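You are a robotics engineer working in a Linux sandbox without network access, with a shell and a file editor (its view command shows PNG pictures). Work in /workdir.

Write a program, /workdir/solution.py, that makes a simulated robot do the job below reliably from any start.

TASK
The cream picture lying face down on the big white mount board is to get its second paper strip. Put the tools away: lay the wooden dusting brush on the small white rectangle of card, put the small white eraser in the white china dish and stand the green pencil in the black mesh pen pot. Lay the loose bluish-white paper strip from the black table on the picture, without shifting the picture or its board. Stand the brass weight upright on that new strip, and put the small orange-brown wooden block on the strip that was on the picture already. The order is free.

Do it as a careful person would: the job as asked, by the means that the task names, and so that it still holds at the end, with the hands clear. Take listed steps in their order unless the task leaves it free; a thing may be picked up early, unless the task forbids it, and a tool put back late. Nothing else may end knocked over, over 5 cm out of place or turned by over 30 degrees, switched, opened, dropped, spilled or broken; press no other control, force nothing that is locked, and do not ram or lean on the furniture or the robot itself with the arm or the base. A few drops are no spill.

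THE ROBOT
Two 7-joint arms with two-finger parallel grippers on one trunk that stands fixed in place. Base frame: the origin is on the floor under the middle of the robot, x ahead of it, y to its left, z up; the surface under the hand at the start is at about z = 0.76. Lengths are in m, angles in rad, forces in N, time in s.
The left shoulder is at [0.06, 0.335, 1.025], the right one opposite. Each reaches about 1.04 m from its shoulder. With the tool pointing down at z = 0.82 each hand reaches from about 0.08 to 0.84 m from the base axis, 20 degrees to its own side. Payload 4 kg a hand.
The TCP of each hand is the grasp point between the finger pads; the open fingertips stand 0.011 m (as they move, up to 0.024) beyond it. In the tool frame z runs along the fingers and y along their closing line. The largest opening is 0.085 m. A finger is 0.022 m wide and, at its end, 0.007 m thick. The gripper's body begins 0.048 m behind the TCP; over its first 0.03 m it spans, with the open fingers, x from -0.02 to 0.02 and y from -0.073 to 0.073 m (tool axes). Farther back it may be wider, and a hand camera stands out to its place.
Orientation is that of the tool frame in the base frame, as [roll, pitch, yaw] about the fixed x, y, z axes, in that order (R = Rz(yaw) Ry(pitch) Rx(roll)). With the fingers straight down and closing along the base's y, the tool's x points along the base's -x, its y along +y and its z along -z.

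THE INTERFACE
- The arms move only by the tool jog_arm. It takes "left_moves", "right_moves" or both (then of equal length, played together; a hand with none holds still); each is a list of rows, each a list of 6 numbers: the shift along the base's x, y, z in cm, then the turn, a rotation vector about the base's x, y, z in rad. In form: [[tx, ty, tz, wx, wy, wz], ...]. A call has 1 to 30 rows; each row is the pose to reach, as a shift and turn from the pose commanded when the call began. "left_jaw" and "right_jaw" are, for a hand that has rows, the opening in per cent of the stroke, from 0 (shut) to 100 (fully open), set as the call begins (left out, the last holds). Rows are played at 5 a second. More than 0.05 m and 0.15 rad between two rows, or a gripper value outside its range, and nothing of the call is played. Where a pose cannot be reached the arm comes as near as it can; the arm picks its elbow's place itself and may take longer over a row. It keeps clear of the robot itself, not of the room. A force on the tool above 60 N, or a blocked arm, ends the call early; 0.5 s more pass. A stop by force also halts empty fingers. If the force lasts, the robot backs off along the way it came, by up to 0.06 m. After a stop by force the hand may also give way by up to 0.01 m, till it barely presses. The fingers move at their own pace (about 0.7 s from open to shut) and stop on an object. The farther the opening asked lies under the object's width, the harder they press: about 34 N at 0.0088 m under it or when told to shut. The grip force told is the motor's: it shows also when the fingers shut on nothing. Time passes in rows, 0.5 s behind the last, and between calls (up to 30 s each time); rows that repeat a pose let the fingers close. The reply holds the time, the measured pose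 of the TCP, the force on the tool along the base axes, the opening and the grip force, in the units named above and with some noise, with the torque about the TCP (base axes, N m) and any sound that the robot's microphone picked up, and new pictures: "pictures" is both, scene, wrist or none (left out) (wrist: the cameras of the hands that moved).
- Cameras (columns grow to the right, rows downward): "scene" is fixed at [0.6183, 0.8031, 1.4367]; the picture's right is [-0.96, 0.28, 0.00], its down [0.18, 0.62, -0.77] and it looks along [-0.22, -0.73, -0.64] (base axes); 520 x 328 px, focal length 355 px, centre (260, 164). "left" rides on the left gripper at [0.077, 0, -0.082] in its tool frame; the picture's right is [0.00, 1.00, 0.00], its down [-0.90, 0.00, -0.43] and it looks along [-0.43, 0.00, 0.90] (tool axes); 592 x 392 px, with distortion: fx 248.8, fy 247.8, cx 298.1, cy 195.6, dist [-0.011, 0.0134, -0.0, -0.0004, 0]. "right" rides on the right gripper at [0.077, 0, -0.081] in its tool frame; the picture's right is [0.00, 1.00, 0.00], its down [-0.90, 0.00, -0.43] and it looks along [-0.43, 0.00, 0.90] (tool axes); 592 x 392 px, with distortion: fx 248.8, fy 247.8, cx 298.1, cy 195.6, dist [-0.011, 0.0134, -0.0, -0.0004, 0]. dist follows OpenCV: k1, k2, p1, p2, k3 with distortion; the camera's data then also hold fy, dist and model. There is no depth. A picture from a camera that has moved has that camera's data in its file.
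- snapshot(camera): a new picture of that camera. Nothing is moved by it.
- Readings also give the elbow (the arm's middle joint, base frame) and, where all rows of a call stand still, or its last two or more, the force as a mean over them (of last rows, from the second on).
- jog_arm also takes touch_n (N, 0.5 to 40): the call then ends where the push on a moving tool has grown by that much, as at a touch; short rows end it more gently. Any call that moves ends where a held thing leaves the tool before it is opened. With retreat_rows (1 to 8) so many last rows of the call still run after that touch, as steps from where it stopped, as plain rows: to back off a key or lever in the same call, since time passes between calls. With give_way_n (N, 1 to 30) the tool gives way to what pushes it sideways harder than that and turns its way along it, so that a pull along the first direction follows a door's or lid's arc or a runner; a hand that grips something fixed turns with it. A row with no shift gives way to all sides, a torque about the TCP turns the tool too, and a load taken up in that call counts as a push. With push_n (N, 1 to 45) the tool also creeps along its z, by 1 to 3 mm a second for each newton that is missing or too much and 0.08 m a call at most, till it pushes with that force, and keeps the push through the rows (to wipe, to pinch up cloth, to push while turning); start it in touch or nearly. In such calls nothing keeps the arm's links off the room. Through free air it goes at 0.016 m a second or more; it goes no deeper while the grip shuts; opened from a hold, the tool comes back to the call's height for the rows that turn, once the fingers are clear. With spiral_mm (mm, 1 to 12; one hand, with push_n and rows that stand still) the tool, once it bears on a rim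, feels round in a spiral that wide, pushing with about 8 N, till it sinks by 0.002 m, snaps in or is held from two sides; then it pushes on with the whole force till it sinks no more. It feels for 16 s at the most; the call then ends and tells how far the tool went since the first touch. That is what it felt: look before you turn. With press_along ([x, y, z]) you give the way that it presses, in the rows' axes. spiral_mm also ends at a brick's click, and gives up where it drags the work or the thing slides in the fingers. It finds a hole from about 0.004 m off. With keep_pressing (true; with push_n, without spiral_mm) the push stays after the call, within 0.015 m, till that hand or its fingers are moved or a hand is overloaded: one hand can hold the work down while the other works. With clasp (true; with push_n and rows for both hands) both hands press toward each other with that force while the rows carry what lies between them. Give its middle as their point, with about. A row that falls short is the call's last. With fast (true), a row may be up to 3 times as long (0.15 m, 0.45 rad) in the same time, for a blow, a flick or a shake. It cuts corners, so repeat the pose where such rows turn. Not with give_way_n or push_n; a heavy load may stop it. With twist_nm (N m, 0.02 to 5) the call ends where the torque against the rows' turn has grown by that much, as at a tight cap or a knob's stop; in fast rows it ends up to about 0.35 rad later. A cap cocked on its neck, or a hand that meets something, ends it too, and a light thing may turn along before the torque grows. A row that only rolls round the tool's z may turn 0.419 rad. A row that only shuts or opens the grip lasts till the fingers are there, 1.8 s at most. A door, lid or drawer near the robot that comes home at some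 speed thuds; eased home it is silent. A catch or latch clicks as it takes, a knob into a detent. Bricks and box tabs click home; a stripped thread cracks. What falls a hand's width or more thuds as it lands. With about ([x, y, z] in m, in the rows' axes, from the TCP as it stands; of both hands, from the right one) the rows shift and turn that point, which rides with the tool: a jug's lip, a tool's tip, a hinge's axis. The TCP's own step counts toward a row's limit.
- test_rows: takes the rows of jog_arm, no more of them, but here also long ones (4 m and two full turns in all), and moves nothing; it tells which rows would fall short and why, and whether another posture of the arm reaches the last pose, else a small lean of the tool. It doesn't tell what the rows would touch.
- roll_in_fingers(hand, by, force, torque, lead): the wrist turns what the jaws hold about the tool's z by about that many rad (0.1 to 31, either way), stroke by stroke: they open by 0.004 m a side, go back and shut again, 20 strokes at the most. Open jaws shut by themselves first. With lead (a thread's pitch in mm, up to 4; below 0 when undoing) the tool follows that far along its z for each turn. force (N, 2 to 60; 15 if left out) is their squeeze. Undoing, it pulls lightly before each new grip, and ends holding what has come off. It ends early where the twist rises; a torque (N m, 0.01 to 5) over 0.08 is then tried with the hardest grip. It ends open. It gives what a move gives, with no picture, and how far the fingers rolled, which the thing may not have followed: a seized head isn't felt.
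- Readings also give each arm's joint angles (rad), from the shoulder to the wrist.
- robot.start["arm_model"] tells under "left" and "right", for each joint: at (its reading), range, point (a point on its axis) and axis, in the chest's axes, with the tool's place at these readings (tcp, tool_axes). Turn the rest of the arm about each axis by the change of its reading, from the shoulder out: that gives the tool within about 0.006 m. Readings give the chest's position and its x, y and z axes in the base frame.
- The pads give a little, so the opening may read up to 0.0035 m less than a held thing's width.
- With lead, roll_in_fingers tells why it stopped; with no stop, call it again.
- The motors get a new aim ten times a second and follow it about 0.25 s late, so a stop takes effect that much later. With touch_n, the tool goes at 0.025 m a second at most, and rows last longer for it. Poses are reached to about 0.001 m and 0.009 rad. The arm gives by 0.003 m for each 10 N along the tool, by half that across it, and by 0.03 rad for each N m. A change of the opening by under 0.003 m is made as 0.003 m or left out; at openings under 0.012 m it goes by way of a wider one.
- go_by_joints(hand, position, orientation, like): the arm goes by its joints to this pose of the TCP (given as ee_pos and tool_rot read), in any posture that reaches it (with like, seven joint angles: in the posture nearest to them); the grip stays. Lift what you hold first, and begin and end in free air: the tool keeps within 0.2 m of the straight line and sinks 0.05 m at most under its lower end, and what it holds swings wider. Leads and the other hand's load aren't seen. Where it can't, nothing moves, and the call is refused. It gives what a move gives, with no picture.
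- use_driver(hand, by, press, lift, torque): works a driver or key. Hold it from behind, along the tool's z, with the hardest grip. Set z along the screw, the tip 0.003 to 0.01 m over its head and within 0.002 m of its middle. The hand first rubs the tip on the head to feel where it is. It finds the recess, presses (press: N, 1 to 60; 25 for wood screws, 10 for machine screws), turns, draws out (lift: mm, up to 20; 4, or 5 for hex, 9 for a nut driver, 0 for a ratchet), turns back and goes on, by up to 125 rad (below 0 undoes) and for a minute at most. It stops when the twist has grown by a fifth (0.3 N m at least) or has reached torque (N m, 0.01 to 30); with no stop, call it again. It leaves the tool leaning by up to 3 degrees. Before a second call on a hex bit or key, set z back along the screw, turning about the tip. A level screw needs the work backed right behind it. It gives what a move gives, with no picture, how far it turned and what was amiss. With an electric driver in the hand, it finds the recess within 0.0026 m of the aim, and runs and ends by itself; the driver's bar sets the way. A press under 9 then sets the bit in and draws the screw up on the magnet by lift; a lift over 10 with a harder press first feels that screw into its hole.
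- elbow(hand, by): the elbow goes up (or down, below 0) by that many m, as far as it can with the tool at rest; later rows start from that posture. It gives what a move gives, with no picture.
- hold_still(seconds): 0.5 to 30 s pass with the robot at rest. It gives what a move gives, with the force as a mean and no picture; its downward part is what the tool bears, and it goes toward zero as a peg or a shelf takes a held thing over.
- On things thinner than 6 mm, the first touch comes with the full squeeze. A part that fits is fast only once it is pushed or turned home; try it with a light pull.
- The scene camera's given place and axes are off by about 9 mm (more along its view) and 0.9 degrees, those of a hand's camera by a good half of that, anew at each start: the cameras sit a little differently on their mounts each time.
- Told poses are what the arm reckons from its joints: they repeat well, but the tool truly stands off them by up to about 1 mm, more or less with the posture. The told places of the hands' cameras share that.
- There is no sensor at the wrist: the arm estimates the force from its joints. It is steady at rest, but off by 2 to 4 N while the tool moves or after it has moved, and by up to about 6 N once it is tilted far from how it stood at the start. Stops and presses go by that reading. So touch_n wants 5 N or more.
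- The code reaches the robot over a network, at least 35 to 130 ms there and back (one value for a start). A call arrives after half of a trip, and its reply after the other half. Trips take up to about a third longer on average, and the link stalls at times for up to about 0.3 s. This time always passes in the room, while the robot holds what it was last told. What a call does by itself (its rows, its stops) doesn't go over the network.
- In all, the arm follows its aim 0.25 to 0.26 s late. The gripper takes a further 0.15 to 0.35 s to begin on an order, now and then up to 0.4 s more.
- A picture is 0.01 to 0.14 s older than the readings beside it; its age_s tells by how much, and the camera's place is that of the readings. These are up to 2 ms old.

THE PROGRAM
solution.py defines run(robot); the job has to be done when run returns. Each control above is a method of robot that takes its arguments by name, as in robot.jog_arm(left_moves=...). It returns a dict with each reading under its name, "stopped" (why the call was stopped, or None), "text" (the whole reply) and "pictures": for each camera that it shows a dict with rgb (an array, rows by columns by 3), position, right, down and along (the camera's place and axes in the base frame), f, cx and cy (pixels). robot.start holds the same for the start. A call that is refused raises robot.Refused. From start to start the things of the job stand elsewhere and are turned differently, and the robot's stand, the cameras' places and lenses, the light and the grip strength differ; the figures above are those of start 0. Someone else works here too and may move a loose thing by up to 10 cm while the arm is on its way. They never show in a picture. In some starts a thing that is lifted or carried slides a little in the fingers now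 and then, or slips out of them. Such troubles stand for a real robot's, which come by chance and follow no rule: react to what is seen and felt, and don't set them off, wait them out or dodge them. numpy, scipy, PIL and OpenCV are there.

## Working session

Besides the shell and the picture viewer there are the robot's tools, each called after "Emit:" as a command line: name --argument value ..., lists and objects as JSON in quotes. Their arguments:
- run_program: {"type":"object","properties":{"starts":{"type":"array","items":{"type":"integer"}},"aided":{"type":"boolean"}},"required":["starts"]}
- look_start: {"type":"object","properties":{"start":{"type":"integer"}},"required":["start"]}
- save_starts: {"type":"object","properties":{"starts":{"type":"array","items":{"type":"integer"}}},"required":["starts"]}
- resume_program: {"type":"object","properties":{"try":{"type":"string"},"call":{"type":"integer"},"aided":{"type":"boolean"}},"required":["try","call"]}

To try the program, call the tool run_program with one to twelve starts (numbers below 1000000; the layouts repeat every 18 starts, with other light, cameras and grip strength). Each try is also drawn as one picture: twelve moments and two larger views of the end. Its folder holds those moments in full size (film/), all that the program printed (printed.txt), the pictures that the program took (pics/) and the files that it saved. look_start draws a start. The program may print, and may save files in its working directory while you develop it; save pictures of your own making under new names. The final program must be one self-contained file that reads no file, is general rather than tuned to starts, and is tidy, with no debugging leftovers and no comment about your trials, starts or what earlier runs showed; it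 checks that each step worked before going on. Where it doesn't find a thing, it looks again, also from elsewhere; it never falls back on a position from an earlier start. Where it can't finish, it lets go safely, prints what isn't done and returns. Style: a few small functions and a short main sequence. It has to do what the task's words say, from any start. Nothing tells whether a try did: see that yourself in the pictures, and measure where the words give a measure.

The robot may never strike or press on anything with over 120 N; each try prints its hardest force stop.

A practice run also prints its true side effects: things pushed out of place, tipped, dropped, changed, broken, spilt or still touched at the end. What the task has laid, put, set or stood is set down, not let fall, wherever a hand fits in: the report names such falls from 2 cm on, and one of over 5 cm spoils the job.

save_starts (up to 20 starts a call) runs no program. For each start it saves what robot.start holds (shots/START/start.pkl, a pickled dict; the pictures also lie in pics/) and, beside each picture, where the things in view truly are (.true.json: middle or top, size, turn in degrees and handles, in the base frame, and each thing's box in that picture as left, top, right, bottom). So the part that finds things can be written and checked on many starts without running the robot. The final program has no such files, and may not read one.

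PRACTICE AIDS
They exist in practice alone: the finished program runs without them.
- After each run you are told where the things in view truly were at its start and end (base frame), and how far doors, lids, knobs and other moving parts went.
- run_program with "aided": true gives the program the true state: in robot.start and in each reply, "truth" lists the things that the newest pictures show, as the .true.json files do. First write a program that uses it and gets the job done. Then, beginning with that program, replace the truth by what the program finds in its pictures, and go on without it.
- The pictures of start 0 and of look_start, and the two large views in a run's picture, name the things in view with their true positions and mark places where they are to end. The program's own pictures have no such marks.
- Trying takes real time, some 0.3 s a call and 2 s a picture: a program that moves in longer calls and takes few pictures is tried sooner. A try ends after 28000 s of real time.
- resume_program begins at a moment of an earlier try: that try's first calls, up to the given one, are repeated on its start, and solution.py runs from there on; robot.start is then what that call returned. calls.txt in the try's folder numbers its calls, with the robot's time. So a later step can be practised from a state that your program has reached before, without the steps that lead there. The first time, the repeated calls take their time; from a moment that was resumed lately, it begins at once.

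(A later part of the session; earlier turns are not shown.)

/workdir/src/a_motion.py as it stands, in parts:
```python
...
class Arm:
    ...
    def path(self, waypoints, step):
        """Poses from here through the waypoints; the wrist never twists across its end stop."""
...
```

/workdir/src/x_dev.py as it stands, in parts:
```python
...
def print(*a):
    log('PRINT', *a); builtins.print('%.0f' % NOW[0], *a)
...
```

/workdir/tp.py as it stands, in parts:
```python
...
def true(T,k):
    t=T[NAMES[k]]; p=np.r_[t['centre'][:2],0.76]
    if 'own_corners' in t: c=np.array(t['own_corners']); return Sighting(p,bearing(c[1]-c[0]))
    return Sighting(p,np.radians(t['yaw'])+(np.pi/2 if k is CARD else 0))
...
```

View /workdir/v/m.png

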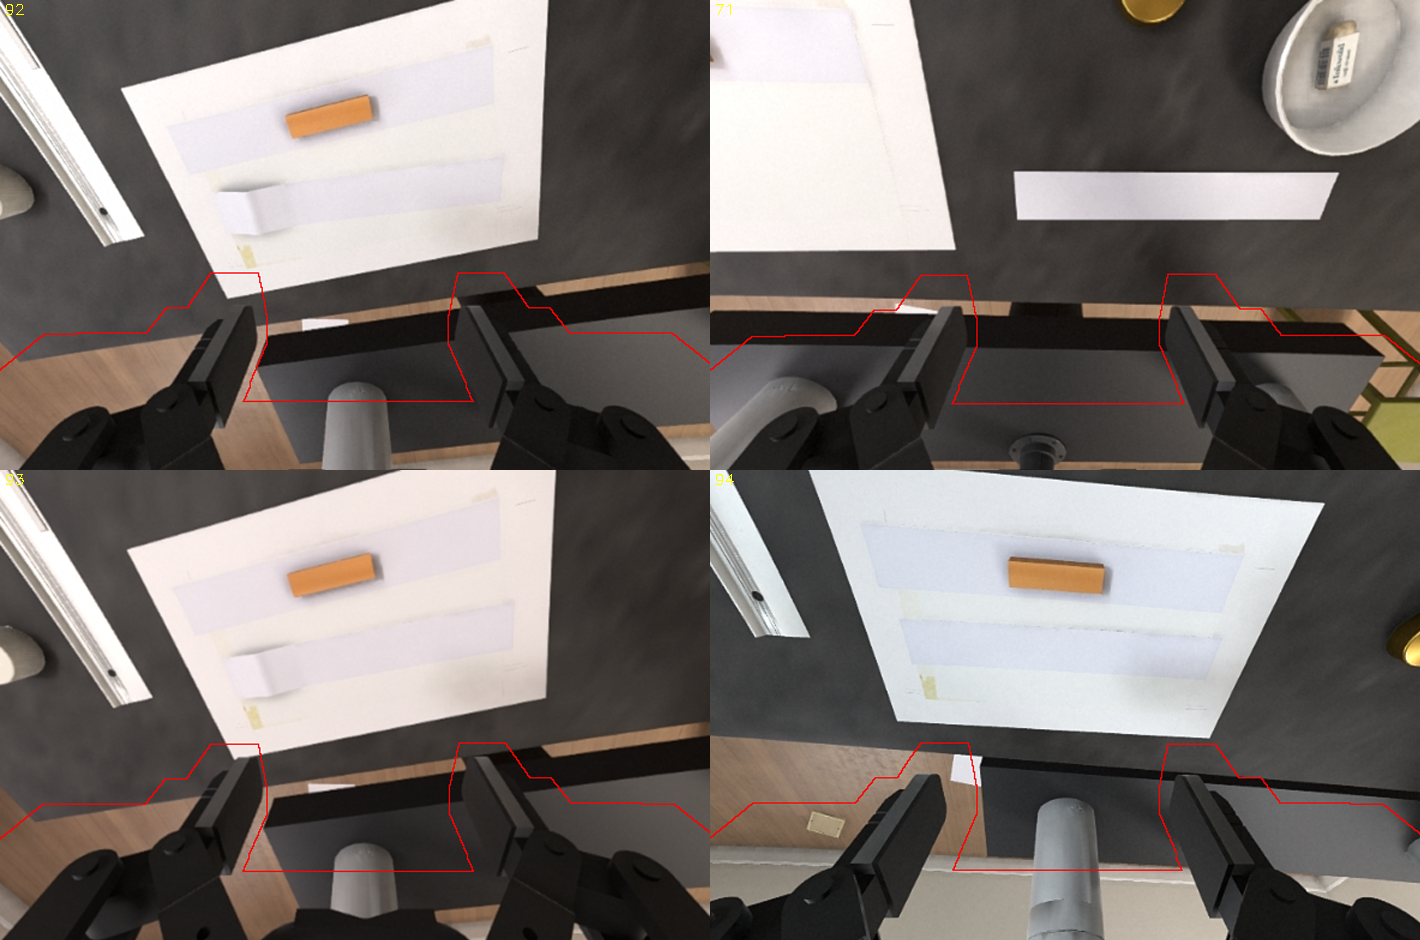

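```bash
cd /workdir && for d in runs/00[2-9]* runs/01[1249]* runs/02[01]*; do echo "== $d"; head -c 1500 $d/printed.txt; done 2>&1 | cut -c1-220 | head -150
```

```text
== runs/002_start0
go 2.3s t 1.6 left [0.3297, 0.1998, 0.9502] [3.14, 0.0, 3.14] F [0.0, 0.8, 0.9] w 0.0853 0.0 None
go 3.4s t 3.9 right [0.42, -0.1205, 0.7993] [-3.14, 0.0, 3.141] F [2.1, -1.6, 0.0] w 0.0853 0.1 None
go 2.0s t 5.4 right [0.4202, -0.1192, 0.7908] [-3.141, 0.002, 3.141] F [0.7, -0.3, 0.8] w 0.0853 0.0 None
go 3.8s t 8.6 right [0.4203, -0.1203, 0.7709] [-3.141, 0.002, 3.141] F [0.1, -0.1, 1.8] w 0.0853 0.2 stopped in row 13 (right hand): the force on the tool changed by as much as was asked; the commanded pose now lies on t
jog 1.3s t 9.7 right [0.4203, -0.1202, 0.7709] [-3.141, 0.002, 3.141] F [0.1, -0.1, 1.4] w 0.0853 0.0 None
go 1.6s t 11.2 right [0.4192, -0.12, 0.7899] [3.14, -0.005, -3.14] F [1.8, -0.2, -0.8] w 0.064 0.0 None
go 3.2s t 13.4 right [0.4197, -0.1196, 0.778] [3.14, -0.005, -3.14] F [0.6, -0.5, 1.4] w 0.064 0.1 stopped in row 8 (right hand): the force on the tool changed by as much as was asked; the commanded pose now lies on the 
jog 1.2s t 14.5 right [0.4196, -0.1197, 0.778] [3.14, -0.005, -3.14] F [0.3, -0.7, 1.2] w 0.064 0.0 None
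go 1.6s t 16.1 right [0.4202, -0.1204, 0.7903] [-3.14, 0.003, 3.141] F [-0.2, -2.2, 0.0] w 0.0424 0.1 None
go 2.0s t 17.8 right [0.4208, -0.1197, 0.7824] [-3.142, 0.002, -3.14] F [0.2, -1.6, 2.0] w 0.0421 0.1 stopped in row 6 (right hand): the force on the tool changed by as much as was asked; the commanded pose now lies on t
go 7.7s t 54.2 right [0.3263, -0.0802, 1.0635] [3.141, -0.002, -3.108] F [1.3, 0.8, -1.4] w 0.0016 8.0 None
    {'name': 'paper strip', 'centre': [0.328, -0.108, 0.963], 'corners': [[0.353, -0.141, 0.828], [0.349, -0.058, 1.026], [0.302, -0.059, 1.027], [0.307, -0.143, 0.828]], 'top_z': 1.063, 'own_corners': [[0.302, -0.059, 1
go 5.5s t 55.5 right [0.3256, -0.0795, 0.9742] [3.141, -0.002, -3.108] F [-0.1, -2.6, -0.4] w 0.0016 8.2 None
    {'name': 'paper strip', 'centre': [0.328, -0.122, 0.885], 'corners': [[0.353, -0.16, 0.823], [0.348, -0.057, 0.937], [0.302, -0.058, 0.938], [0.306, -0.162, 0.831]], 'top_z': 0.974, 'own_corners': [[0.302, -0.058, 0.
go 10.6s t 58.7 right [0.3268, -0.0495, 0.7868] [-3.141, -0.004, -3.109] F [1.4, -1.4, 2.2] w 0.0016 8.3 None
    {'name': 'paper strip', 'centre': [0.33, -0.12, 0.785], 'corners': [[0.358, -0.224, 0.762], [0.349, -0.024, 0.76], [0.303, -0.026, 0.76], [0.312, -0.228, 0.762]], 'top_z': 0.821, 'own_corners': [[0.303, -0.026, 0.76]
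jog 5.2s t 61.2 right [0.3268, -0.0496, 0.787] [-3.141, -0.002, -3.109] F [1.5, -1.4, 2.2] w 0.0601 0.0 None
    {'name': 'paper strip', 'centre': [0.331, -0.138, 0.763], 'corners': [[0.359, -0.28, 0.761], [0.349, -0.017, 0.7== runs/004_start0
== pinch 90 50
Traceback (most recent call last):
  File "solution.py", line 45, in run
    b.go(h,[*p[:2],0.761+ext(j0*0.00085)+0.006],R,jaw=j0,hold=3)
    ~~~~^^^^^^^^^^^^^^^^^^^^^^^^^^^^^^^^^^^^^^^^^^^^^^^^^^^^^^^^
  File "solution.py", line 20, in go
    rows=s.rows(h,p,R,step); rows+= [rows[-1]]*hold
  File "solution.py", line 15, in rows
    p0,R0=s.pose(h); d=np.array(p)-p0
          ~~~~~~^^^
  File "solution.py", line 13, in pose
    def pose(s,h): return np.array(s.last[h+'_ee_pos']), Rot.from_euler('xyz',s.last[h+'_tool_rot']).as_matrix()
                                   ~~~~~~^^^^^^^^^^^^^
KeyError: 'right_ee_pos'
== runs/005_start0
== pinch 90 50
go 1.9s t 40.1 right [0.3275, -0.0961, 0.7817] [-3.141, -0.003, -3.103] F [1.9, 0.5, 1.0] w 0.0767 0.0 None
go 2.8s t 41.5 right [0.3277, -0.0959, 0.775] [-3.141, -0.003, -3.101] F [2.4, -0.2, 2.0] w 0.0772 0.1 stopped in row 4 (right hand): the force on the tool changed by as much as was asked; the commanded pose now lies on 
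jog 6.8s t 43.7 right [0.3274, -0.096, 0.7831] [3.141, 0.003, -3.11] F [2.4, -0.6, 5.1] w 0.0429 0.4 None
    pinched top 0.79 len 0.2631 open 0.95 [[0.303, -0.049, 0.76], [0.309, -0.312, 0.76], [0.355, -0.311, 0.761], [0.349, -0.048, 0.76]]
jog 8.6s t 45.8 right [0.3271, -0.0961, 0.8211] [-3.141, 0.004, -3.112] F [0.9, -1.3, -0.3] w 0.0429 0.2 None
    lifted top 0.825 len 0.2505 open 0.9 [[0.301, -0.058, 0.773], [0.309, -0.308, 0.76], [0.356, -0.307, 0.761], [0.348, -0.056, 0.772]]
jog 7.9s t 47.8 right [0.3273, -0.096, 0.7865] [3.141, 0.002, -3.11] F [2.7, -0.9, 1.7] w 0.0429 0.0 None
jog 4.5s t 49.9 right [0.3272, -0.096, 0.7865] [3.141, 0.002, -3.11] F [2.6, -1.1, 1.7] w 0.0853 0.1 None
jog 1.9s t 50.6 right [0.3268, -0.0964, 0.8068] [3.141, 0.004, -3.11] F [1.0, -0.8, -0.5] w 0.0853 0.0 None
    released top 0.778 len 0.2890 open 1.0 [[0.301, -0.04, 0.76], [0.306, -0.329, 0.76], [0.353, -0.329, 0.761], [0.348, -0.039, 0.76]]
== pinch 90 40
go 2.0s t 52.0 right [0.3257, -0.1046, 0.7814] [3.14, -0.005, -3.102] F [1.2, 0.0, -0.6] w 0.0772 0.1 None
go 3.0s t 53.6 right [0.3262, -0.1035, 0.775]== runs/006_start0
== pinch 90
    pinched t 43.3 w 0.0757 tip 0.7607 top 0.777 len 0.2871 [0.303, -0.037, 0.76] 
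    lifted 1 t 44.6 w 0.0751 tip 0.7691 top 0.762 len 0.2972 [0.301, -0.032, 0.76] w 5 (right hand): the held thing left the too
    lifted 3 t 47.4 w 0.0751 tip 0.7955 top 0.762 len 0.2972 [0.301, -0.032, 0.76] 
    released t 50.9 w 0.0853 tip 0.7927 top 0.762 len 0.2972 [0.301, -0.032, 0.76] 
== pinch 85
    pinched t 56.1 w 0.0728 tip 0.7604 top 0.781 len 0.2832 [0.302, -0.038, 0.76] 
    lifted 1 t 57.4 w 0.072 tip 0.7686 top 0.763 len 0.2973 [0.3, -0.032, 0.76] w 5 (right hand): the held thing left the too
    lifted 3 t 60.1 w 0.072 tip 0.7952 top 0.763 len 0.2973 [0.3, -0.032, 0.76] 
    released t 63.6 w 0.0853 tip 0.7930 top 0.763 len 0.2973 [0.3, -0.032, 0.76] 
== pinch 80
    pinched t 68.4 w 0.0671 tip 0.7606 top 0.783 len 0.2793 [0.301, -0.041, 0.76] 
    lifted 1 t 70.0 w 0.0663 tip 0.7708 top 0.763 len 0.2964 [0.299, -0.038, 0.76] w 5 (right hand): the held thing left the too
    lifted 3 t 72.5 w 0.0663 tip 0.7952 top 0.763 len 0.2964 [0.299, -0.038, 0.76] 
    released t 75.9 w 0.0853 tip 0.7956 top 0.762 len 0.2964 [0.299, -0.038, 0.76] 
== pinch 75
    pinched t 80.8 w 0.0653 tip 0.7606 top 0.784 len 0.2773 [0.301, -0.046, 0.76] 
    lifted 1 t 82.8 w 0.0624 tip 0.7694 top 0.763 len 0.2965 [0.298, -0.044, 0.76] w 5 (right hand): the held thing left the too
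    lifted 3 t 85.5 w 0.0624 tip 0.7950 top 0.763 len 0.2965 [0.298, -0.044, 0.76] 
    released t 89.1 w 0.== runs/007_start0
== pinch 65
    pinched t 44.7 w 0.0564 tip 0.7602 top 0.787 len 0.2731 [0.303, -0.044, 0.761] 
    lifted 1 t 46.2 w 0.0551 tip 0.7680 top 0.795 len 0.2693 [0.301, -0.043, 0.769] 
    lifted 3 t 50.0 w 0.0551 tip 0.7950 top 0.822 len 0.2634 [0.301, -0.045, 0.795] 
    released t 53.4 w 0.0853 tip 0.7976 top 0.762 len 0.2972 [0.301, -0.025, 0.76] 
== pinch 56
    pinched t 59.2 w 0.0489 tip 0.7602 top 0.792 len 0.2642 [0.302, -0.042, 0.761] 
    lifted 1 t 60.8 w 0.0473 tip 0.7680 top 0.799 len 0.2614 [0.3, -0.04, 0.768] 
    lifted 3 t 64.5 w 0.0473 tip 0.7952 top 0.827 len 0.2546 [0.301, -0.042, 0.796] 
    released t 68.2 w 0.0853 tip 0.7989 top 0.768 len 0.2961 [0.301, -0.025, 0.76] 
== pinch 48
    pinched t 74.3 w 0.0408 tip 0.7604 top 0.794 len 0.2551 [0.303, -0.046, 0.76] 
    lifted 1 t 75.9 w 0.0395 tip 0.7689 top 0.804 len 0.2512 [0.3, -0.044, 0.769] 
    lifted 3 t 79.6 w 0.0395 tip 0.7946 top 0.83 len 0.2434 [0.301, -0.046, 0.795] 
    released t 83.3 w 0.0848 tip 0.8004 top 0.771 len 0.2941 [0.301, -0.025, 0.76] 
== pinch 66
    pinched t 90.2 w 0.0572 tip 0.7609 top 0.789 len 0.2671 [0.301, -0.039, 0.76] 
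    lifted 1 t 91.7 w 0.0559 tip 0.7689 top 0.799 len 0.2661 [0.301, -0.039, 0.76] 
    lifted 3 t 93.3 w 0.0559 tip 0.7935 top 0.771 len 0.2931 [0.3, -0.025, 0.76] w 6 (right hand): the held thing left the too
    released t 96.9 w 0.0853 tip 0.7975 top 0.771 len 0.2931 [0.3, -0.025, 0.76] 
== runs/008_start0
right sv_near reach True err 0.0011 0.006 [-0.11, -0.3, -0.18, 2.17, -0.03, 0.83, -0.06] tw -0.19 None 6.5s
left sv_near reach True err 0.0004 0.006 [-0.41, -0.56, -0.59, 2.2, -0.28, 1.0, -0.07] tw 0.86 None 8.4s
left sv_side reach True err 0.0004 0.005 [-0.36, 0.22, -0.02, 2.04, -0.34, 1.0, 2.11] tw -1.89 None 3.1s
left sv_far reach True err 0.0013 0.003 [0.2, 0.37, 0.26, 1.48, -0.13, 0.87, 0.09] tw 0.04 None 4.2s
right sv_board reach True err 0.0016 0.003 [0.41, 0.23, -0.57, 2.0, 0.34, 0.46, -0.31] tw -0.01 None 3.4s
right sv_far reach True err 0.0023 0.006 [0.31, 0.44, -0.22, 1.36, 0.35, 0.97, -0.63] tw -0.46 None 2.9s
right None reach True err 0.0012 0.003 [-0.43, -0.22, 0.38, 2.11, -0.29, 0.94, 0.95] tw 0.89 None 3.4s
left mount board offcut reach True err 0.0009 0.003 [0.21, 0.82, 0.22, 1.07, -0.19, 1.06, 0.13] tw -0.00 None 1.8s
left pen pot reach True err 0.0014 0.008 [0.49, 0.72, 0.15, 1.1, -0.11, 1.12, 0.07] tw 0.01 None 2.0s
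left green pencil reach True err 0.0007 0.011 [-0.03, 0.7, 0.21, 1.29, -0.15, 1.17, 0.45] tw -0.33 None 2.5s
left pine offcut reach True err 0.0018 0.005 [0.6, 1.1, 0.25, 0.45, -0.22, 1.6, -0.48] tw 0.55 None 2.8s
left brass paper weight reach True err 0.0022 0.004 [0.67, 0.81, 0.34, 1.11, -0.26, 1.26, -0.7] tw 0.87 None 2.5s
left brass paper weight reach True err 0.0013 0.007 [0.66, 0.87, 0.32, 1.18, -0.27, 1.14, -0.69] tw 0.87 None 0.8s
left None reach True err 0.0005 0.008 [0.67, 0.81, 0.33, 1.1, -0.24, 1.27, -0.71] tw 0.87 None 0.9s
left er== runs/008_start17
right sv_near reach True err 0.0009 0.005 [-0.03, -0.3, -0.13, 2.17, 0.0, 0.83, -0.1] tw -0.20 None 5.0s
left sv_near reach True err 0.0012 0.004 [-2.16, 0.13, -2.25, 2.01, 0.18, 0.78, -0.17] tw 0.05 None 6.5s
left sv_side reach True err 0.0004 0.005 [-3.06, -0.76, -2.13, 1.45, -0.82, 1.54, 2.58] tw -1.99 None 3.4s
left sv_far reach True err 0.0013 0.007 [-2.4, -0.78, -1.6, 1.44, -1.08, 1.32, 0.74] tw 0.03 None 3.3s
right sv_board reach True err 0.0010 0.005 [0.51, 0.6, -0.47, 1.44, 0.38, 0.68, -0.18] tw 0.10 None 4.5s
right sv_far reach True err 0.0015 0.003 [0.36, 0.44, -0.14, 1.37, 0.32, 0.96, -0.61] tw -0.47 None 3.4s
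right None reach True err 0.0012 0.003 [-0.31, -0.23, 0.47, 2.12, -0.25, 0.93, 0.91] tw 0.90 None 3.9s
left mount board offcut reach True err 0.0011 0.005 [-2.83, -1.19, -1.86, 0.78, -1.28, 1.28, 0.47] tw -0.00 None 2.8s
left pen pot reach True err 0.0008 0.006 [-2.54, -1.09, -1.83, 0.76, -1.14, 1.56, 0.42] tw 0.00 None 1.7s
left green pencil reach True err 0.0006 0.007 [-2.9, -1.18, -1.71, 0.9, -1.18, 1.71, -0.7] tw 1.23 None 3.2s
left pine offcut reach True err 0.0005 0.004 [-2.17, -0.97, -1.91, 1.28, -0.9, 1.47, 1.01] tw -0.37 None 5.3s
left brass paper weight reach True err 0.0010 0.003 [-2.37, -1.18, -1.88, 0.61, -1.1, 1.72, -0.3] tw 0.66 None 2.6s
left brass paper weight reach True err 0.0011 0.002 [-2.33, -1.25, -1.88, 0.72, -1.13, 1.62, -0.25] tw 0.66 None 1.4s
left None reach True err 0.0015 0.004 [-2.38, -1.19, -1.87, 0.6, -1.11, 1.73, -0.31] tw 0.== runs/008_start6
right sv_near reach True err 0.0009 0.006 [-0.32, -0.31, -0.31, 2.16, -0.13, 0.84, 0.06] tw -0.20 None 6.8s
left sv_near reach True err 0.0007 0.004 [-0.19, -0.42, -0.74, 2.13, -0.07, 0.95, -0.53] tw 1.03 None 7.0s
left sv_side reach True err 0.0008 0.002 [-0.13, 0.19, 0.06, 2.08, -0.38, 0.97, 2.0] tw -1.74 None 4.8s
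left sv_far reach True err 0.0008 0.003 [0.27, 0.38, 0.36, 1.48, -0.19, 0.87, 0.13] tw 0.03 None 3.2s
right sv_board reach True err 0.0005 0.004 [0.15, 0.16, -0.72, 2.1, 0.18, 0.43, -0.07] tw 0.10 None 4.0s
right sv_far reach True err 0.0014 0.004 [0.26, 0.45, -0.31, 1.37, 0.42, 0.98, -0.68] tw -0.46 None 3.5s
right None reach True err 0.0013 0.005 [-0.5, -0.22, 0.32, 2.11, -0.31, 0.94, 0.97] tw 0.89 None 3.4s
left mount board offcut reach True err 0.0014 0.008 [0.13, 1.13, 0.49, 0.42, -0.44, 1.64, -0.92] tw 1.03 None 2.0s
left pen pot reach True err 0.0013 0.004 [0.5, 0.87, 0.24, 0.82, -0.21, 1.27, 0.11] tw -0.00 None 3.2s
left green pencil reach True err 0.0006 0.004 [0.11, 0.62, 0.04, 1.44, -0.02, 1.08, 1.31] tw -1.27 None 2.0s
left pine offcut reach True err 0.0011 0.003 [0.64, 0.73, 0.34, 1.26, -0.24, 1.19, -0.15] tw 0.33 None 3.2s
left brass paper weight reach True err 0.0004 0.012 [0.89, 0.9, -0.12, 0.88, 0.1, 1.36, 1.13] tw -1.18 None 3.2s
left brass paper weight reach True err 0.0005 0.005 [0.88, 0.95, -0.13, 0.99, 0.11, 1.21, 1.12] tw -1.17 None 1.2s
left None reach True err 0.0009 0.006 [0.89, 0.9, -0.1, 0.9, 0.08, 1.35, 1.14] tw -1.17 None 1.2s
left e== runs/008_start8
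right sv_near reach True err 0.0004 0.006 [0.26, -0.3, 0.07, 2.17, 0.14, 0.84, -0.26] tw -0.20 None 6.4s
left sv_near reach True err 0.0008 0.004 [1.16, -0.2, 0.53, 2.09, 0.45, 0.91, -0.84] tw 0.51 None 6.4s
left sv_side reach True err 0.0006 0.008 [2.05, -0.95, 1.61, 1.77, 0.7, 1.25, 1.01] tw -1.84 None 3.4s
left sv_far reach True err 0.0010 0.011 [2.48, -0.52, 2.13, 1.49, 0.63, 0.98, -0.45] tw 0.01 None 3.1s
right sv_board reach True err 0.0014 0.007 [0.53, 0.34, -0.22, 1.81, -0.03, 0.5, 0.21] tw 0.19 None 4.3s
right sv_far reach True err 0.0013 0.008 [0.6, 0.44, 0.23, 1.38, 0.09, 0.94, -0.45] tw -0.47 None 3.7s
right None reach True err 0.0010 0.004 [0.14, -0.34, 0.76, 2.12, -0.04, 0.9, 0.66] tw 0.92 None 3.8s
left mount board offcut reach True err 0.0016 0.008 [2.88, -1.01, 2.33, 0.98, 0.84, 1.0, -0.4] tw 0.01 None 2.0s
left pen pot reach True err 0.0017 0.005 [3.06, -1.03, 2.05, 0.96, 1.02, 1.18, -0.44] tw -0.00 None 2.9s
left green pencil reach True err 0.0005 0.002 [2.67, -1.06, 2.09, 0.96, 0.94, 1.31, -0.42] tw -0.00 None 2.4s
left pine offcut reach True err 0.0010 0.009 [2.87, -1.03, 1.98, 1.16, 0.92, 1.46, -0.09] tw -0.43 None 1.7s
left brass paper weight reach True err 0.0149 0.152 [3.06, -1.25, 1.59, 1.0, 1.29, 1.73, 0.68] tw -1.24 None 3.2s
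left brass paper weight reach True err 0.0215 0.065 [3.06, -1.33, 1.55, 1.05, 1.38, 1.7, 0.72] tw -1.31 None 1.1s
```

```bash
cd /workdir && for d in runs/011* runs/012* runs/014* runs/017_start16 runs/017_start4 runs/019* runs/020* runs/021* ; do echo "== $d"; head -c 2200 $d/printed.txt | cut -c1-200; done 2>&1 | head -150
```

```text
== runs/011_start3
0
  dz-1.5 reach0.7 F2 w8.5 rise0.7 F4 t1.6
  dz-0.5 reach-0.3 F-0 w8.5 rise0.9 F-0 t1.4
  dz0.5 reach0.3 F-0 w8.5 rise0.4 F-0 t1.5
  dz1.0 reach0.5 F1 w8.5 rise-0.4 F1 t1.2
  dz1.5 reach0.3 F-0 w0.0 rise5.5 F5 t1.4
  time: 53.1 left_ee_pos: [0.7421, 0.1615, 0.7916] left_tool_rot: [3.136, -0.005, 1.502] left_ft_force: [-0.5, -1.8, 5.3] left_mean force: [-0.83, -0.33, 2.51] left_torque: [0.26, -0.16, -0.07] left_g
  dz2.5 reach1.2 F-0 w0.0 rise3.1 F4 t5.7
  time: 63.8 left_ee_pos: [0.7448, 0.1604, 0.7911] left_tool_rot: [3.136, 0.005, 1.501] left_ft_force: [0.6, -0.4, 3.5] left_mean force: [0.2, -0.35, 3.12] left_torque: [0.16, -0.04, -0.02] left_gripp
  dz3.5 reach-0.2 F-0 w0.0 rise3.2 F3 t5.6
  time: 74.6 left_ee_pos: [0.7397, 0.162, 0.7908] left_tool_rot: [3.134, -0.003, 1.494] left_ft_force: [0.1, 0.7, 3.0] left_mean force: [0.04, 0.65, 2.48] left_torque: [0.0, -0.02, 0.07] left_gripper_
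-0.13
  dz-1.5 reach0.9 F4 w7.5 rise0.4 F4 t1.8
  dz-0.5 reach-0.1 F1 w7.5 rise0.5 F2 t1.2
  dz0.5 reach-1.0 F1 w7.3 rise0.9 F1 t1.2
  dz1.0 reach0.4 F-0 w0.0 rise5.2 F5 t5.7
  time: 105.0 left_ee_pos: [0.7499, 0.1634, 0.7922] left_tool_rot: [3.138, 0.131, 1.483] left_ft_force: [-2.8, -0.4, 5.4] left_mean force: [-2.55, -0.49, 4.69] left_torque: [0.23, -0.34, -0.03] left_g
  dz1.5 reach0.4 F1 w0.0 rise5.0 F4 t1.2
  time: 111.6 left_ee_pos: [0.7552, 0.1627, 0.7925] left_tool_rot: [3.135, 0.131, 1.483] left_ft_force: [0.0, -0.6, 4.0] left_mean force: [-0.34, -0.19, 2.41] left_torque: [0.16, -0.21, -0.06] left_gr
  dz2.5 reach0.8 F-1 w0.0 rise3.6 F3 t5.6
  time: 122.4 left_ee_pos: [0.7513, 0.1627, 0.7925] left_tool_rot: [-3.141, 0.133, 1.483] left_ft_force: [-0.8, 0.2, 3.0] left_mean force: [-0.78, 0.08, 2.59] left_torque: [0.0, 0.13, 0.01] left_gripp
  dz3.5 reach1.1 F-0 w0.0 rise1.9 F2 t1.2
  time: 129.2 left_ee_pos: [0.7571, 0.162, 0.7921] left_tool_rot: [3.133, 0.131, 1.464] left_ft_force: [-1.4, -0.6, 2.3] left_mean force: [-1.05, -0.29, 1.11] left_torque: [0.27, -0.26, 0.02] left_gri
-0.26
  dz-1.5 reach0.9 F3 w8.5 rise0.4 F3 t1.3
  dz-0.5 reach0.3 F0 w8.5 rise0.3 F0 t1.6
  dz0.5 reach1.4 F0 w8.5 rise-0.9 F1 t1.3
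  dz1.0 reach0.1 F0 w8.5 rise0.1 F1 t1.3
  dz1
== runs/012_start3
flat dusting brush
  dz1.5 w21.3 rise0.2 F0 | z0.780 tilt1 w21.3 z0.779 tilt1
  dz0.0 w20.8 rise0.3 F1 | z0.781 tilt1 w20.8 z0.781 tilt0
  dz-1.0 w21.3 rise0.5 F1 | z0.779 tilt1 w21.3 z0.780 tilt1
  dz3.0 w20.8 rise0.1 F0 | z0.781 tilt1 w20.8 z0.780 tilt0
  dz4.5 w0.0 rise1.8 F4 | z0.765 tilt1 w0.0 z0.765 tilt1
eraser
  dz3.0 w16.0 rise0.0 F2 | z0.781 tilt1 w16.0 z0.781 tilt1
  dz1.5 w16.0 rise0.1 F-0 | z0.783 tilt0 w16.0 z0.782 tilt1
  dz6.0 w16.0 rise0.0 F1 | z0.781 tilt1 w16.0 z0.781 tilt1
pine offcut
  dz3.0 w20.0 rise0.8 F-0 | z0.782 tilt1 w20.0 z0.781 tilt1
  dz1.0 w20.0 rise0.6 F-0 | z0.782 tilt1 w20.0 z0.782 tilt1
  dz7.0 w20.0 rise-0.2 F0 | z0.782 tilt0 w20.0 z0.782 tilt1
== runs/014_start11
p0.00 dz2 off0.000 w50.0 rise0.0 | True w50.0 z0.793 tilt1
p0.00 dz5 off0.000 w50.0 rise-0.1 | True w50.0 z0.793 tilt0
p0.00 dz8 off0.000 w50.0 rise0.4 | True w50.0 z0.793 tilt0
p0.13 dz2 off0.000 w50.0 rise0.3 | True w50.0 z0.792 tilt0
p0.13 dz0 off0.000 w50.0 rise0.4 | True w50.0 z0.792 tilt0
p0.13 dz5 off0.000 w50.0 rise0.1 | True w50.0 z0.793 tilt0
p0.39 dz2 off0.000 w50.0 rise0.5 | True w50.0 z0.793 tilt0
p0.39 dz0 off0.000 w50.0 rise0.9 | True w50.0 z0.793 tilt0
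p0.00 dz2 off0.006 w50.0 rise0.7 | True w50.0 z0.793 tilt0
p0.00 dz24 off0.000 w23.6 rise0.2 | True w23.6 z0.792 tilt0
p0.26 dz24 off0.000 w23.6 rise0.1 | True w24.0 z0.782 tilt0
== runs/017_start16
88 Trying again to lay the second strip on the picture: no hand can draw the strip to its place.
122 Trying again to lay the second strip on the picture: no hand can draw the strip to its place.
160 Trying again to lay the second strip on the picture: no hand can draw the strip to its place.
173 Trying again to lay the second strip on the picture: no hand can draw the strip to its place.
186 Trying again to lay the second strip on the picture: no hand can draw the strip to its place.
199 Trying again to lay the second strip on the picture: no hand can draw the strip to its place.
213 Trying again to lay the second strip on the picture: no hand can draw the strip to its place.
226 Could not lay the second strip on the picture: it went wrong too often.
226 Could not stand the weight on the second strip: the second strip is not in its place.
232 Trying again to lay the second strip on the picture: no hand can draw the strip to its place.
241 Trying again to lay the second strip on the picture: no hand can draw the strip to its place.
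282 Trying again to lay the second strip on the picture: no hand can draw the strip to its place.
389 Trying again to lay the second strip on the picture: the loose strip is nowhere to be seen.
505 Trying again to lay the second strip on the picture: the loose strip is nowhere to be seen.
587 Could not lay the second strip on the picture: the loose strip is nowhere to be seen.
587 Could not stand the weight on the second strip: the second strip is not in its place.
590 Not done: lay the second strip on the picture; stand the weight on the second strip.
== runs/017_start4
84 Trying again to lay the second strip on the picture: no hand can draw the strip to its place.
93 Trying again to lay the second strip on the picture: no hand can draw the strip to its place.
107 Trying again to lay the second strip on the picture: no hand can draw the strip to its place.
122 Trying again to lay the second strip on the picture: no hand can draw the strip to its place.
163 Trying again to lay the second strip on the picture: no hand can draw the strip to its place.
177 Trying again to lay the second strip on the picture: no hand can draw the strip to its place.
192 Trying again to lay the second strip on the picture: no hand can draw the strip to its place.
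207 Could not lay the second strip on the picture: it went wrong too often.
207 Could not stand the weight on the second strip: the second strip is not in its place.
214 Trying again to lay the second strip on the picture: no hand can draw the strip to its place.
250 Trying again to lay the second strip on the picture: no hand can draw the strip to its place.
352 Trying again to lay the second strip on the picture: the loose strip is nowhere to be seen.
427 Could not lay the second strip on the picture: the loose strip is nowhere to be seen.
427 Could not stand the weight on the second strip: the second strip is not in its place.
431 Not done: lay the second strip on the picture; stand the weight on the second strip.
== runs/019_start20
+1 lead 111 arch 55 tight 0 step 12: top26 len275 | lift top29 len272 | draw top4 len297 SLIP | rel top4 len297
+1 lead 111 arch 55 tight 0 step 12: top26 len275 | lift top30 len272 | draw top4 len297 SLIP | rel top4 len297
-1 lead 106 arch 55 tight 0 step 25: top27 len269 | lift top31 len268 | draw top51 len263 OK | rel top4 len297
+1 lead 106 arch 55 tight 0 step 25: top30 len266 | lift top32 len269 | draw top15 len292 SLIP | rel top15 len292
+1 lead 103 arch 55 tight 0 step 12: top29 len266 | lift top33 len265 | draw top14 len293 SLIP | rel top14 len293
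+1 lead 103 arch 55 tight 0 step 12: top31 len260 | lift top34 len264 | draw top14 len292 SLIP | rel top14 len292
+1 lead 111 arch 55 tight 0.049 step 25: top29 len268 | lift top29 len270 | tight top29 len266 | draw top14 len292 SLIP | rel top14 len292
+1 lead 111 arch 55 tight 0.049 step 25: top29 len269 | lift top28 len274 | tight top28 len273 | draw top14 len292 SLIP | rel top14 len292
+1 lead 106 arch 55 tight 0.049 step 25: top33 len262 | lift top33 len263 | tight top35 len257 | draw top48 len266 OK | rel top15 len292
-1 lead 106 arch 55 tight 0.049 step 25: top28 len263 | lift top32 len261 | tight top33 len255 | draw top52 len251 OK | rel top14 len292
+1 lead 113 arch 55 tight 0.044 step 25: top28 len270 | lift top25 len278 | tight top28 len267 | draw top47 len262 OK | rel top15 len292
-1 lead 113 arch 55 tight 0.044 step 25: top23 len272 | lift top27 len270 | tight top29 len257 | draw top48 len253 OK | rel top14 len290
+1 lead 106 arch 55 tight 0.044 step 25: top32 len261 | lift top33 len264 | tight top33 len255 | draw top49 len258 OK | rel top15 len290
-1 lead 106 arch 55 tight 0.044 step 25: top29 len262 | lift top33 len261 | tight top33 len248 | draw top52 len244 OK | rel top14 len290
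+1 lead 106 arch 55 tight 0.036 step 25: top32 len261 | lift top32 len261 | tight top38 len241 | draw top57 len236 OK | rel top19 len286
-1 lead 106 arch 55 tight 0.036 step 25: top29 len258 | lift top34 len257 | tight top36 len239 | draw top54 len236 OK | rel top19 len280
== runs/019_start4
+1 lead 111 arch 55 tight 0 step 12: top28 len269 | lift top28 len273 | draw top12 len294 SLIP | rel top12 len294
+1 lead 111 arch 55 tight 0 step 12: top30 len269 | lift top29 len267 | draw top12 len294 SLIP | rel top12 len294
+1 lead 106 arch 55 tight 0 step 25: top32 len265 | lift top34 len263 | draw top12 len294 SLIP | rel top12 len294
+1 lead 106 arch 55 tight 0 step 25: top34 len262 | lift top34 len260 | draw top13 len294 SLIP | rel top13 len294
+1 lead 103 arch 55 tight 0 step 12: top30 len266 | lift top35 len263 | draw top11 len294 SLIP | rel top11 len294
+1 lead 103 arch 55 tight 0 step 12: top30 len263 | lift top33 len263 | draw top12 len293 SLIP | rel top12 len293
+1 lead 111 arch 55 tight 0.049 step 25: top31 len265 | lift top31 len266 | tight top32 len261 | draw top12 len294 SLIP | rel top12 len294
+1 lead 111 arch 55 tight 0.049 step 25: top30 len266 | lift top31 len267 | tight top31 len264 | draw top12 len293 SLIP | rel top12 len293
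+1 lead 106 arch 55 tight 0.049 step 25: top32 len264 | lift top33 len264 | tight top34 len255 | draw top12 len293 SLIP | rel top12 len293
+1 lead 106 arch 55 tight 0.049 step 25: top33 len263 | lift top34 len263 | tight top35 len258 | draw top12 len293 SLIP | rel top12 len293
+1 lead 113 arch 55 tight 0.044 step 25: top30 len268 | lift top30 len270 | tight top31 len261 | draw top45 len266 OK | rel top15 len293
-1 lead 113 arch 55 tight 0.044 step 25: top26 len268 | lift top27 len268 | tight top29 len258 | draw top49 len254 OK | rel top14 len290
+1 lead 106 arch 55 tight 0.044 step 25: top34 len258 | lift top34 len265 | tight top32 len260 | draw top45 len266 OK | rel top15 len290
-1 lead 106 arch 55 tight 0.044 step 25: top29 len261 | lift top32 len259 | tight top33 len250 | draw top52 len246 OK | rel top14 len289
+1 lead 106 arch 55 tight 0.036 step 25: top34 len255 | lift top35 len258 | tight top37 len241 | draw top56 len238 OK | rel top19 len284
-1 lead 106 arch 55 tight 0.036 step 25: top30 len255 | lift top33 len254 | tight top37 len233 | draw top54 len234 OK | rel top22 len275
== runs/020_start20
+1 lead 110 tilt +30 F 8: dip +36 +27 +13 under +0.4 pull 4.5 top9 len294 | rel top2 len297
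+1 lead 110 tilt +20 F 8: dip +18 +13 +13 under +0.4 pull 6.9 top15 len291 | rel top2 len296
+1 lead 110 tilt +10 F 8: dip +9 +9 +13 under +0.1 pull 4.0 top15 len290 | rel top2 len297
+1 lead 110 tilt +0 F 8: dip +7 +7 +11 under +0.7 pull 2.0 top14 len292 | rel top2 len296
+1 lead 110 tilt -10 F 8: dip -6 +0 +7 under +0.7 pull 1.0 top15 len290 | rel top2 len297
+1 lead 110 tilt -20 F 8: dip -11 -2 +4 under +0.8 pull 0.1 top14 len290 | rel top2 len296
-1 lead 110 tilt +30 F 8: dip +20 +16 +11 under +0.2 pull 9.9 top16 len290 | rel top2 len297
-1 lead 110 tilt +20 F 8: dip +18 +14 +11 under +0.2 pull 7.6 top13 len292 | rel top2 len296
-1 lead 110 tilt +10 F 8: dip +7 +9 +9 under +0.5 pull 6.4 top15 len291 | rel top2 len297
-1 lead 110 tilt +0 F 8: dip +8 +9 +9 under +0.8 pull 5.1 top15 len290 | rel top2 len297
-1 lead 110 tilt -10 F 8: dip -13 -8 +4 under +1.0 pull 4.0 top13 len292 | rel top2 len296
-1 lead 110 tilt -20 F 8: dip -20 -13 -4 under +8.0 pull 4.0 top2 len296 | rel top2 len297
+1 lead 110 tilt +30 F 15: dip +32 +18 +12 under +0.2 pull 6.1 top11 len292 | rel top2 len297
+1 lead 110 tilt +20 F 15: dip +20 +11 +12 under +0.7 pull 6.9 top13 len291 | rel top2 len297
+1 lead 110 tilt +10 F 15: dip +16 +11 +11 under +0.1 pull 5.4 top14 len290 | rel top2 len297
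+1 lead 110 tilt +0 F 15: dip +2 +4 +11 under +0.9 pull 1.0 top13 len293 | rel top2 len297
+1 lead 110 tilt -10 F 15: dip -5 +2 +11 under +0.4 pull 1.1 top14 len291 | rel top2 len297
+1 lead 110 tilt -20 F 15: dip -14 -4 +4 under +0.8 pull 0.7 top16 len290 | rel top2 len297
-1 lead 110 tilt +30 F 15: dip +18 +16 +11 under +0.4 pull 8.6 top12 len292 | rel top2 len297
-1 lead 110 tilt +20 F 15: dip +13 +13 +11 under +0.2 pull 9.5 top13 len292 | rel top2 len298
-1 lead 110 tilt +10 F 15: dip +11 +11 +9 under +0.3 pull 7.1 top13 len292 | rel top2 len298
-1 lead 110 tilt +0 F 15: dip +4 +9 +9 under +0.5 pull 5.1 top13 len292 | rel top2 len297
-1 lead 110 tilt -10 F 15: dip -11 -4 +7 under +0.5 pull 4.0 top15 len290 | rel top2 len297
-1 lead 110 tilt -20 F 15: dip -16 -7 +6 under +0.2 pull 2.9 top14 len291 | rel top2 l
```

```bash
cd /workdir && cat exp_strip2.py | head -60; cat mke.py; python3 - <<'E'
import json,glob
import numpy as np
for f in sorted(glob.glob('shots/*/pics/*scene*.true.json'))[:0]: print(f)
import os
print(os.listdir('shots')); print(os.listdir('shots/0'), os.listdir('shots/0/pics') if os.path.exists('shots/0/pics') else '')
E
```

```text
import pickle
def run(robot):
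    T = {}
    class R:
        start = robot.start; Refused = robot.Refused
        def __getattr__(s, n):
            def call(**k):
                r = getattr(robot, n)(**k); T.update({t['name']: t for t in r.get('truth') or []}); return r
            return call
    rb = R(); arm = Arm(rb, 'left'); right = Arm(rb, 'right')
    right.swing(right.shoulder + [0.34, -0.25, 0], attitude(-0.6))
    series = SERIES['%.4f' % robot.start['left_ee_pos'][0]] if isinstance(SERIES, dict) else SERIES
    rb.snapshot(camera='scene')
    home = T['paper strip']['centre'][1]
    def st():
        t = T['paper strip']; c = np.array(t['own_corners'])
        return 'top%.0f len%.0f' % ((t['top_z'] - 0.76) * 1e3, np.linalg.norm(c[0] - c[1]) * 1e3)
    for n, (lead, tilt, force) in enumerate(series):
        c = np.array(T['paper strip']['own_corners']); a, b = (c[0] + c[3]) / 2, (c[1] + c[2]) / 2
        sg = 1 if (n // 6) % 2 == 0 else -1
        e, o = (a, b) if sg > 0 else (b, a)
        u = (e - o) * [1, 1, 0]; u /= np.linalg.norm(u)
        p = on_table(e - u * (0.1485 - lead)) + UP * finger_reach(STROKE)
        start = Pose(p, turn(np.cross(UP, u) * tilt) @ attitude(bearing(u) - sg * np.pi / 2))
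        if arm.pos[2] > 1: arm.swing(*start.raised(0.15))
        if n % 6 == 0: arm.move(arm.pose.raised(0.03), start.raised(0.07))
        arm.move(start.raised(0.02))
        arm.move(start.raised(0.008), step=0.005, touch_n=8)
        arm.move(start.raised(-0.008), step=0.002, touch_n=5)
        dip = lambda: -(arm.rot[:, 1] * np.sign(arm.rot[:, 1] @ u))[2] * 1e3
        d0 = dip()
        arm.jog([[0] * 6] * 2, push_n=force); d1 = dip()
        arm.jog([[0] * 6] * 4, 0.072, push_n=force)
        c2 = np.array(T['paper strip']['own_corners']); a, b = (c2[0] + c2[3]) / 2, (c2[1] + c2[2]) / 2
        e2, o2 = (a, b) if sg > 0 else (b, a)
        out = '%+d lead %.0f tilt %+.0f F %d: dip %+.0f %+.0f %+.0f under %+.1f pull %.1f %s' % (sg, lead * 1e3, tilt * 1e3, force, d0, d1, dip(), ((e2 - arm.pos) @ u - arm.opening / 2) * 1e3, (o2 - o) @ u * 1e3, st())
        arm.move(arm.pose.raised(0.012), step=0.006); arm.grip(STROKE)
        print(out, '| rel', st())
import sys
open('solution.py','w').write(open('src/a_motion.py').read()+open(sys.argv[2]).read()+'\nSERIES=%s\n'%sys.argv[1])
['3', '8', '5', '17', '9', '2', '11', '13', '6', '14', '7', '0', '10', '15', '12', '16', '4', '1']
['start.pkl', 'pics'] ['000_scene.png', '000_left.json', '000_left.png', '000_scene.json', '000_scene.true.json', '000_right.true.json', '000_right.png', '000_left.true.json', '000_right.json']
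```

```bash
cd /workdir && for d in runs/021* ; do echo "== $d"; cat $d/printed.txt | cut -c1-220; done; python3 - <<'E'
import cv2,numpy as np
a=cv2.imread('runs/027_start59/pics/092_left.png'); b=cv2.imread('runs/027_start51/pics/093_left.png')
import glob
ims=[]
for im,(x,y) in ((a,(170,140)),(b,(180,135))):
    c=im[y:y+70,x:x+110].astype(np.float32); c=np.clip((c-170)*3.5,0,255).astype('u1')
    ims.append(cv2.resize(c,None,fx=6,fy=6,interpolation=cv2.INTER_CUBIC))
cv2.imwrite('v/m.png',np.hstack(ims))
E
```

```text
== runs/021_start20
+1 108 64 ((1, 57), (4, 51)): 23/281 | h0 23/280 |/282 h1 27/274 |/275 h4 31/269 | draw 46/264 OK | rel top3 len297
-1 108 64 ((1, 57), (4, 51)): 23/280 | h0 24/278 |/278 h1 28/273 |/272 h2 31/266 | draw 48/264 OK | rel top3 len297
+1 108 61 ((2, 51),): 25/277 | h0 25/276 |/279 h2 29/271 | draw 47/265 OK | rel top6 len296
-1 108 61 ((2, 51),): 25/276 | h0 25/275 |/276 h1 29/270 | draw 9/295 SLIP | rel top9 len295
-1 108 61 ((1, 55), (4, 49)): 26/276 | h0 27/274 |/275 h1 29/270 |/271 h4 32/266 | draw 48/260 OK | rel top9 len294
+1 108 61 ((1, 55), (4, 49)): 25/275 | h1 25/274 |/275 h1 29/270 |/270 h3 32/265 | draw 47/260 OK | rel top9 len294
-1 108 59 ((4, 49),): 28/272 | h0 28/272 |/277 h4 29/273 | draw 9/295 SLIP | rel top9 len295
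-1 108 59 ((4, 49),): 28/273 | h0 28/271 |/275 h4 31/268 | draw 46/263 OK | rel top9 len295
+1 108 59 ((2, 53), (8, 47)): 27/273 | h0 27/272 |/272 h1 30/268 |/268 h8 36/260 | draw 48/257 OK | rel top9 len294
-1 108 59 ((2, 53), (8, 47)): 28/272 | h0 28/272 |/272 h1 32/266 |/265 h8 40/258 | draw 52/256 OK | rel top9 len294
== runs/021_start4
+1 108 64 ((1, 57), (4, 51)): 26/276 | h-0 26/275 |/276 h0 27/271 |/271 h2 31/266 | draw 49/263 OK | rel top3 len297
-1 108 64 ((1, 57), (4, 51)): 24/276 | h0 23/278 |/279 h0 29/271 |/270 h2 31/265 | draw 48/263 OK | rel top4 len297
+1 108 61 ((2, 51),): 27/274 | h0 26/273 |/273 h2 31/263 | draw 51/259 OK | rel top4 len296
-1 108 61 ((2, 51),): 27/274 | h0 28/274 |/273 h0 30/263 | draw 50/260 OK | rel top4 len297
+1 108 61 ((1, 55), (4, 49)): 27/272 | h1 26/276 |/276 h1 31/268 |/267 h2 32/264 | draw 52/259 OK | rel top10 len295
-1 108 61 ((1, 55), (4, 49)): 26/271 | h0 26/272 |/274 h1 29/264 |/263 h2 32/261 | draw 49/261 OK | rel top9 len295
+1 108 59 ((4, 49),): 28/270 | h0 28/272 |/275 h5 32/269 | draw 47/262 OK | rel top10 len294
-1 108 59 ((4, 49),): 27/270 | h0 28/270 |/275 h2 31/266 | draw 49/259 OK | rel top10 len294
+1 108 59 ((2, 53), (8, 47)): 30/268 | h0 29/267 |/267 h2 32/264 |/262 h7 39/255 | draw 52/252 OK | rel top10 len293
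-1 108 59 ((2, 53), (8, 47)): 29/269 | h-0 30/267 |/267 h-0 30/263 |/261 h7 40/255 | draw 53/253 OK | rel top10 len294[ WARN:0@0.009] global loadsave.cpp:275 findDecoder imread_('runs/027_start59/pics/092_left.png'): can't open/read file: check file path/integrity
[ WARN:0@0.009] global loadsave.cpp:275 findDecoder imread_('runs/027_start51/pics/093_left.png'): can't open/read file: check file path/integrity
Traceback (most recent call last):
  File "<stdin>", line 6, in <module>
TypeError: 'NoneType' object is not subscriptable
```

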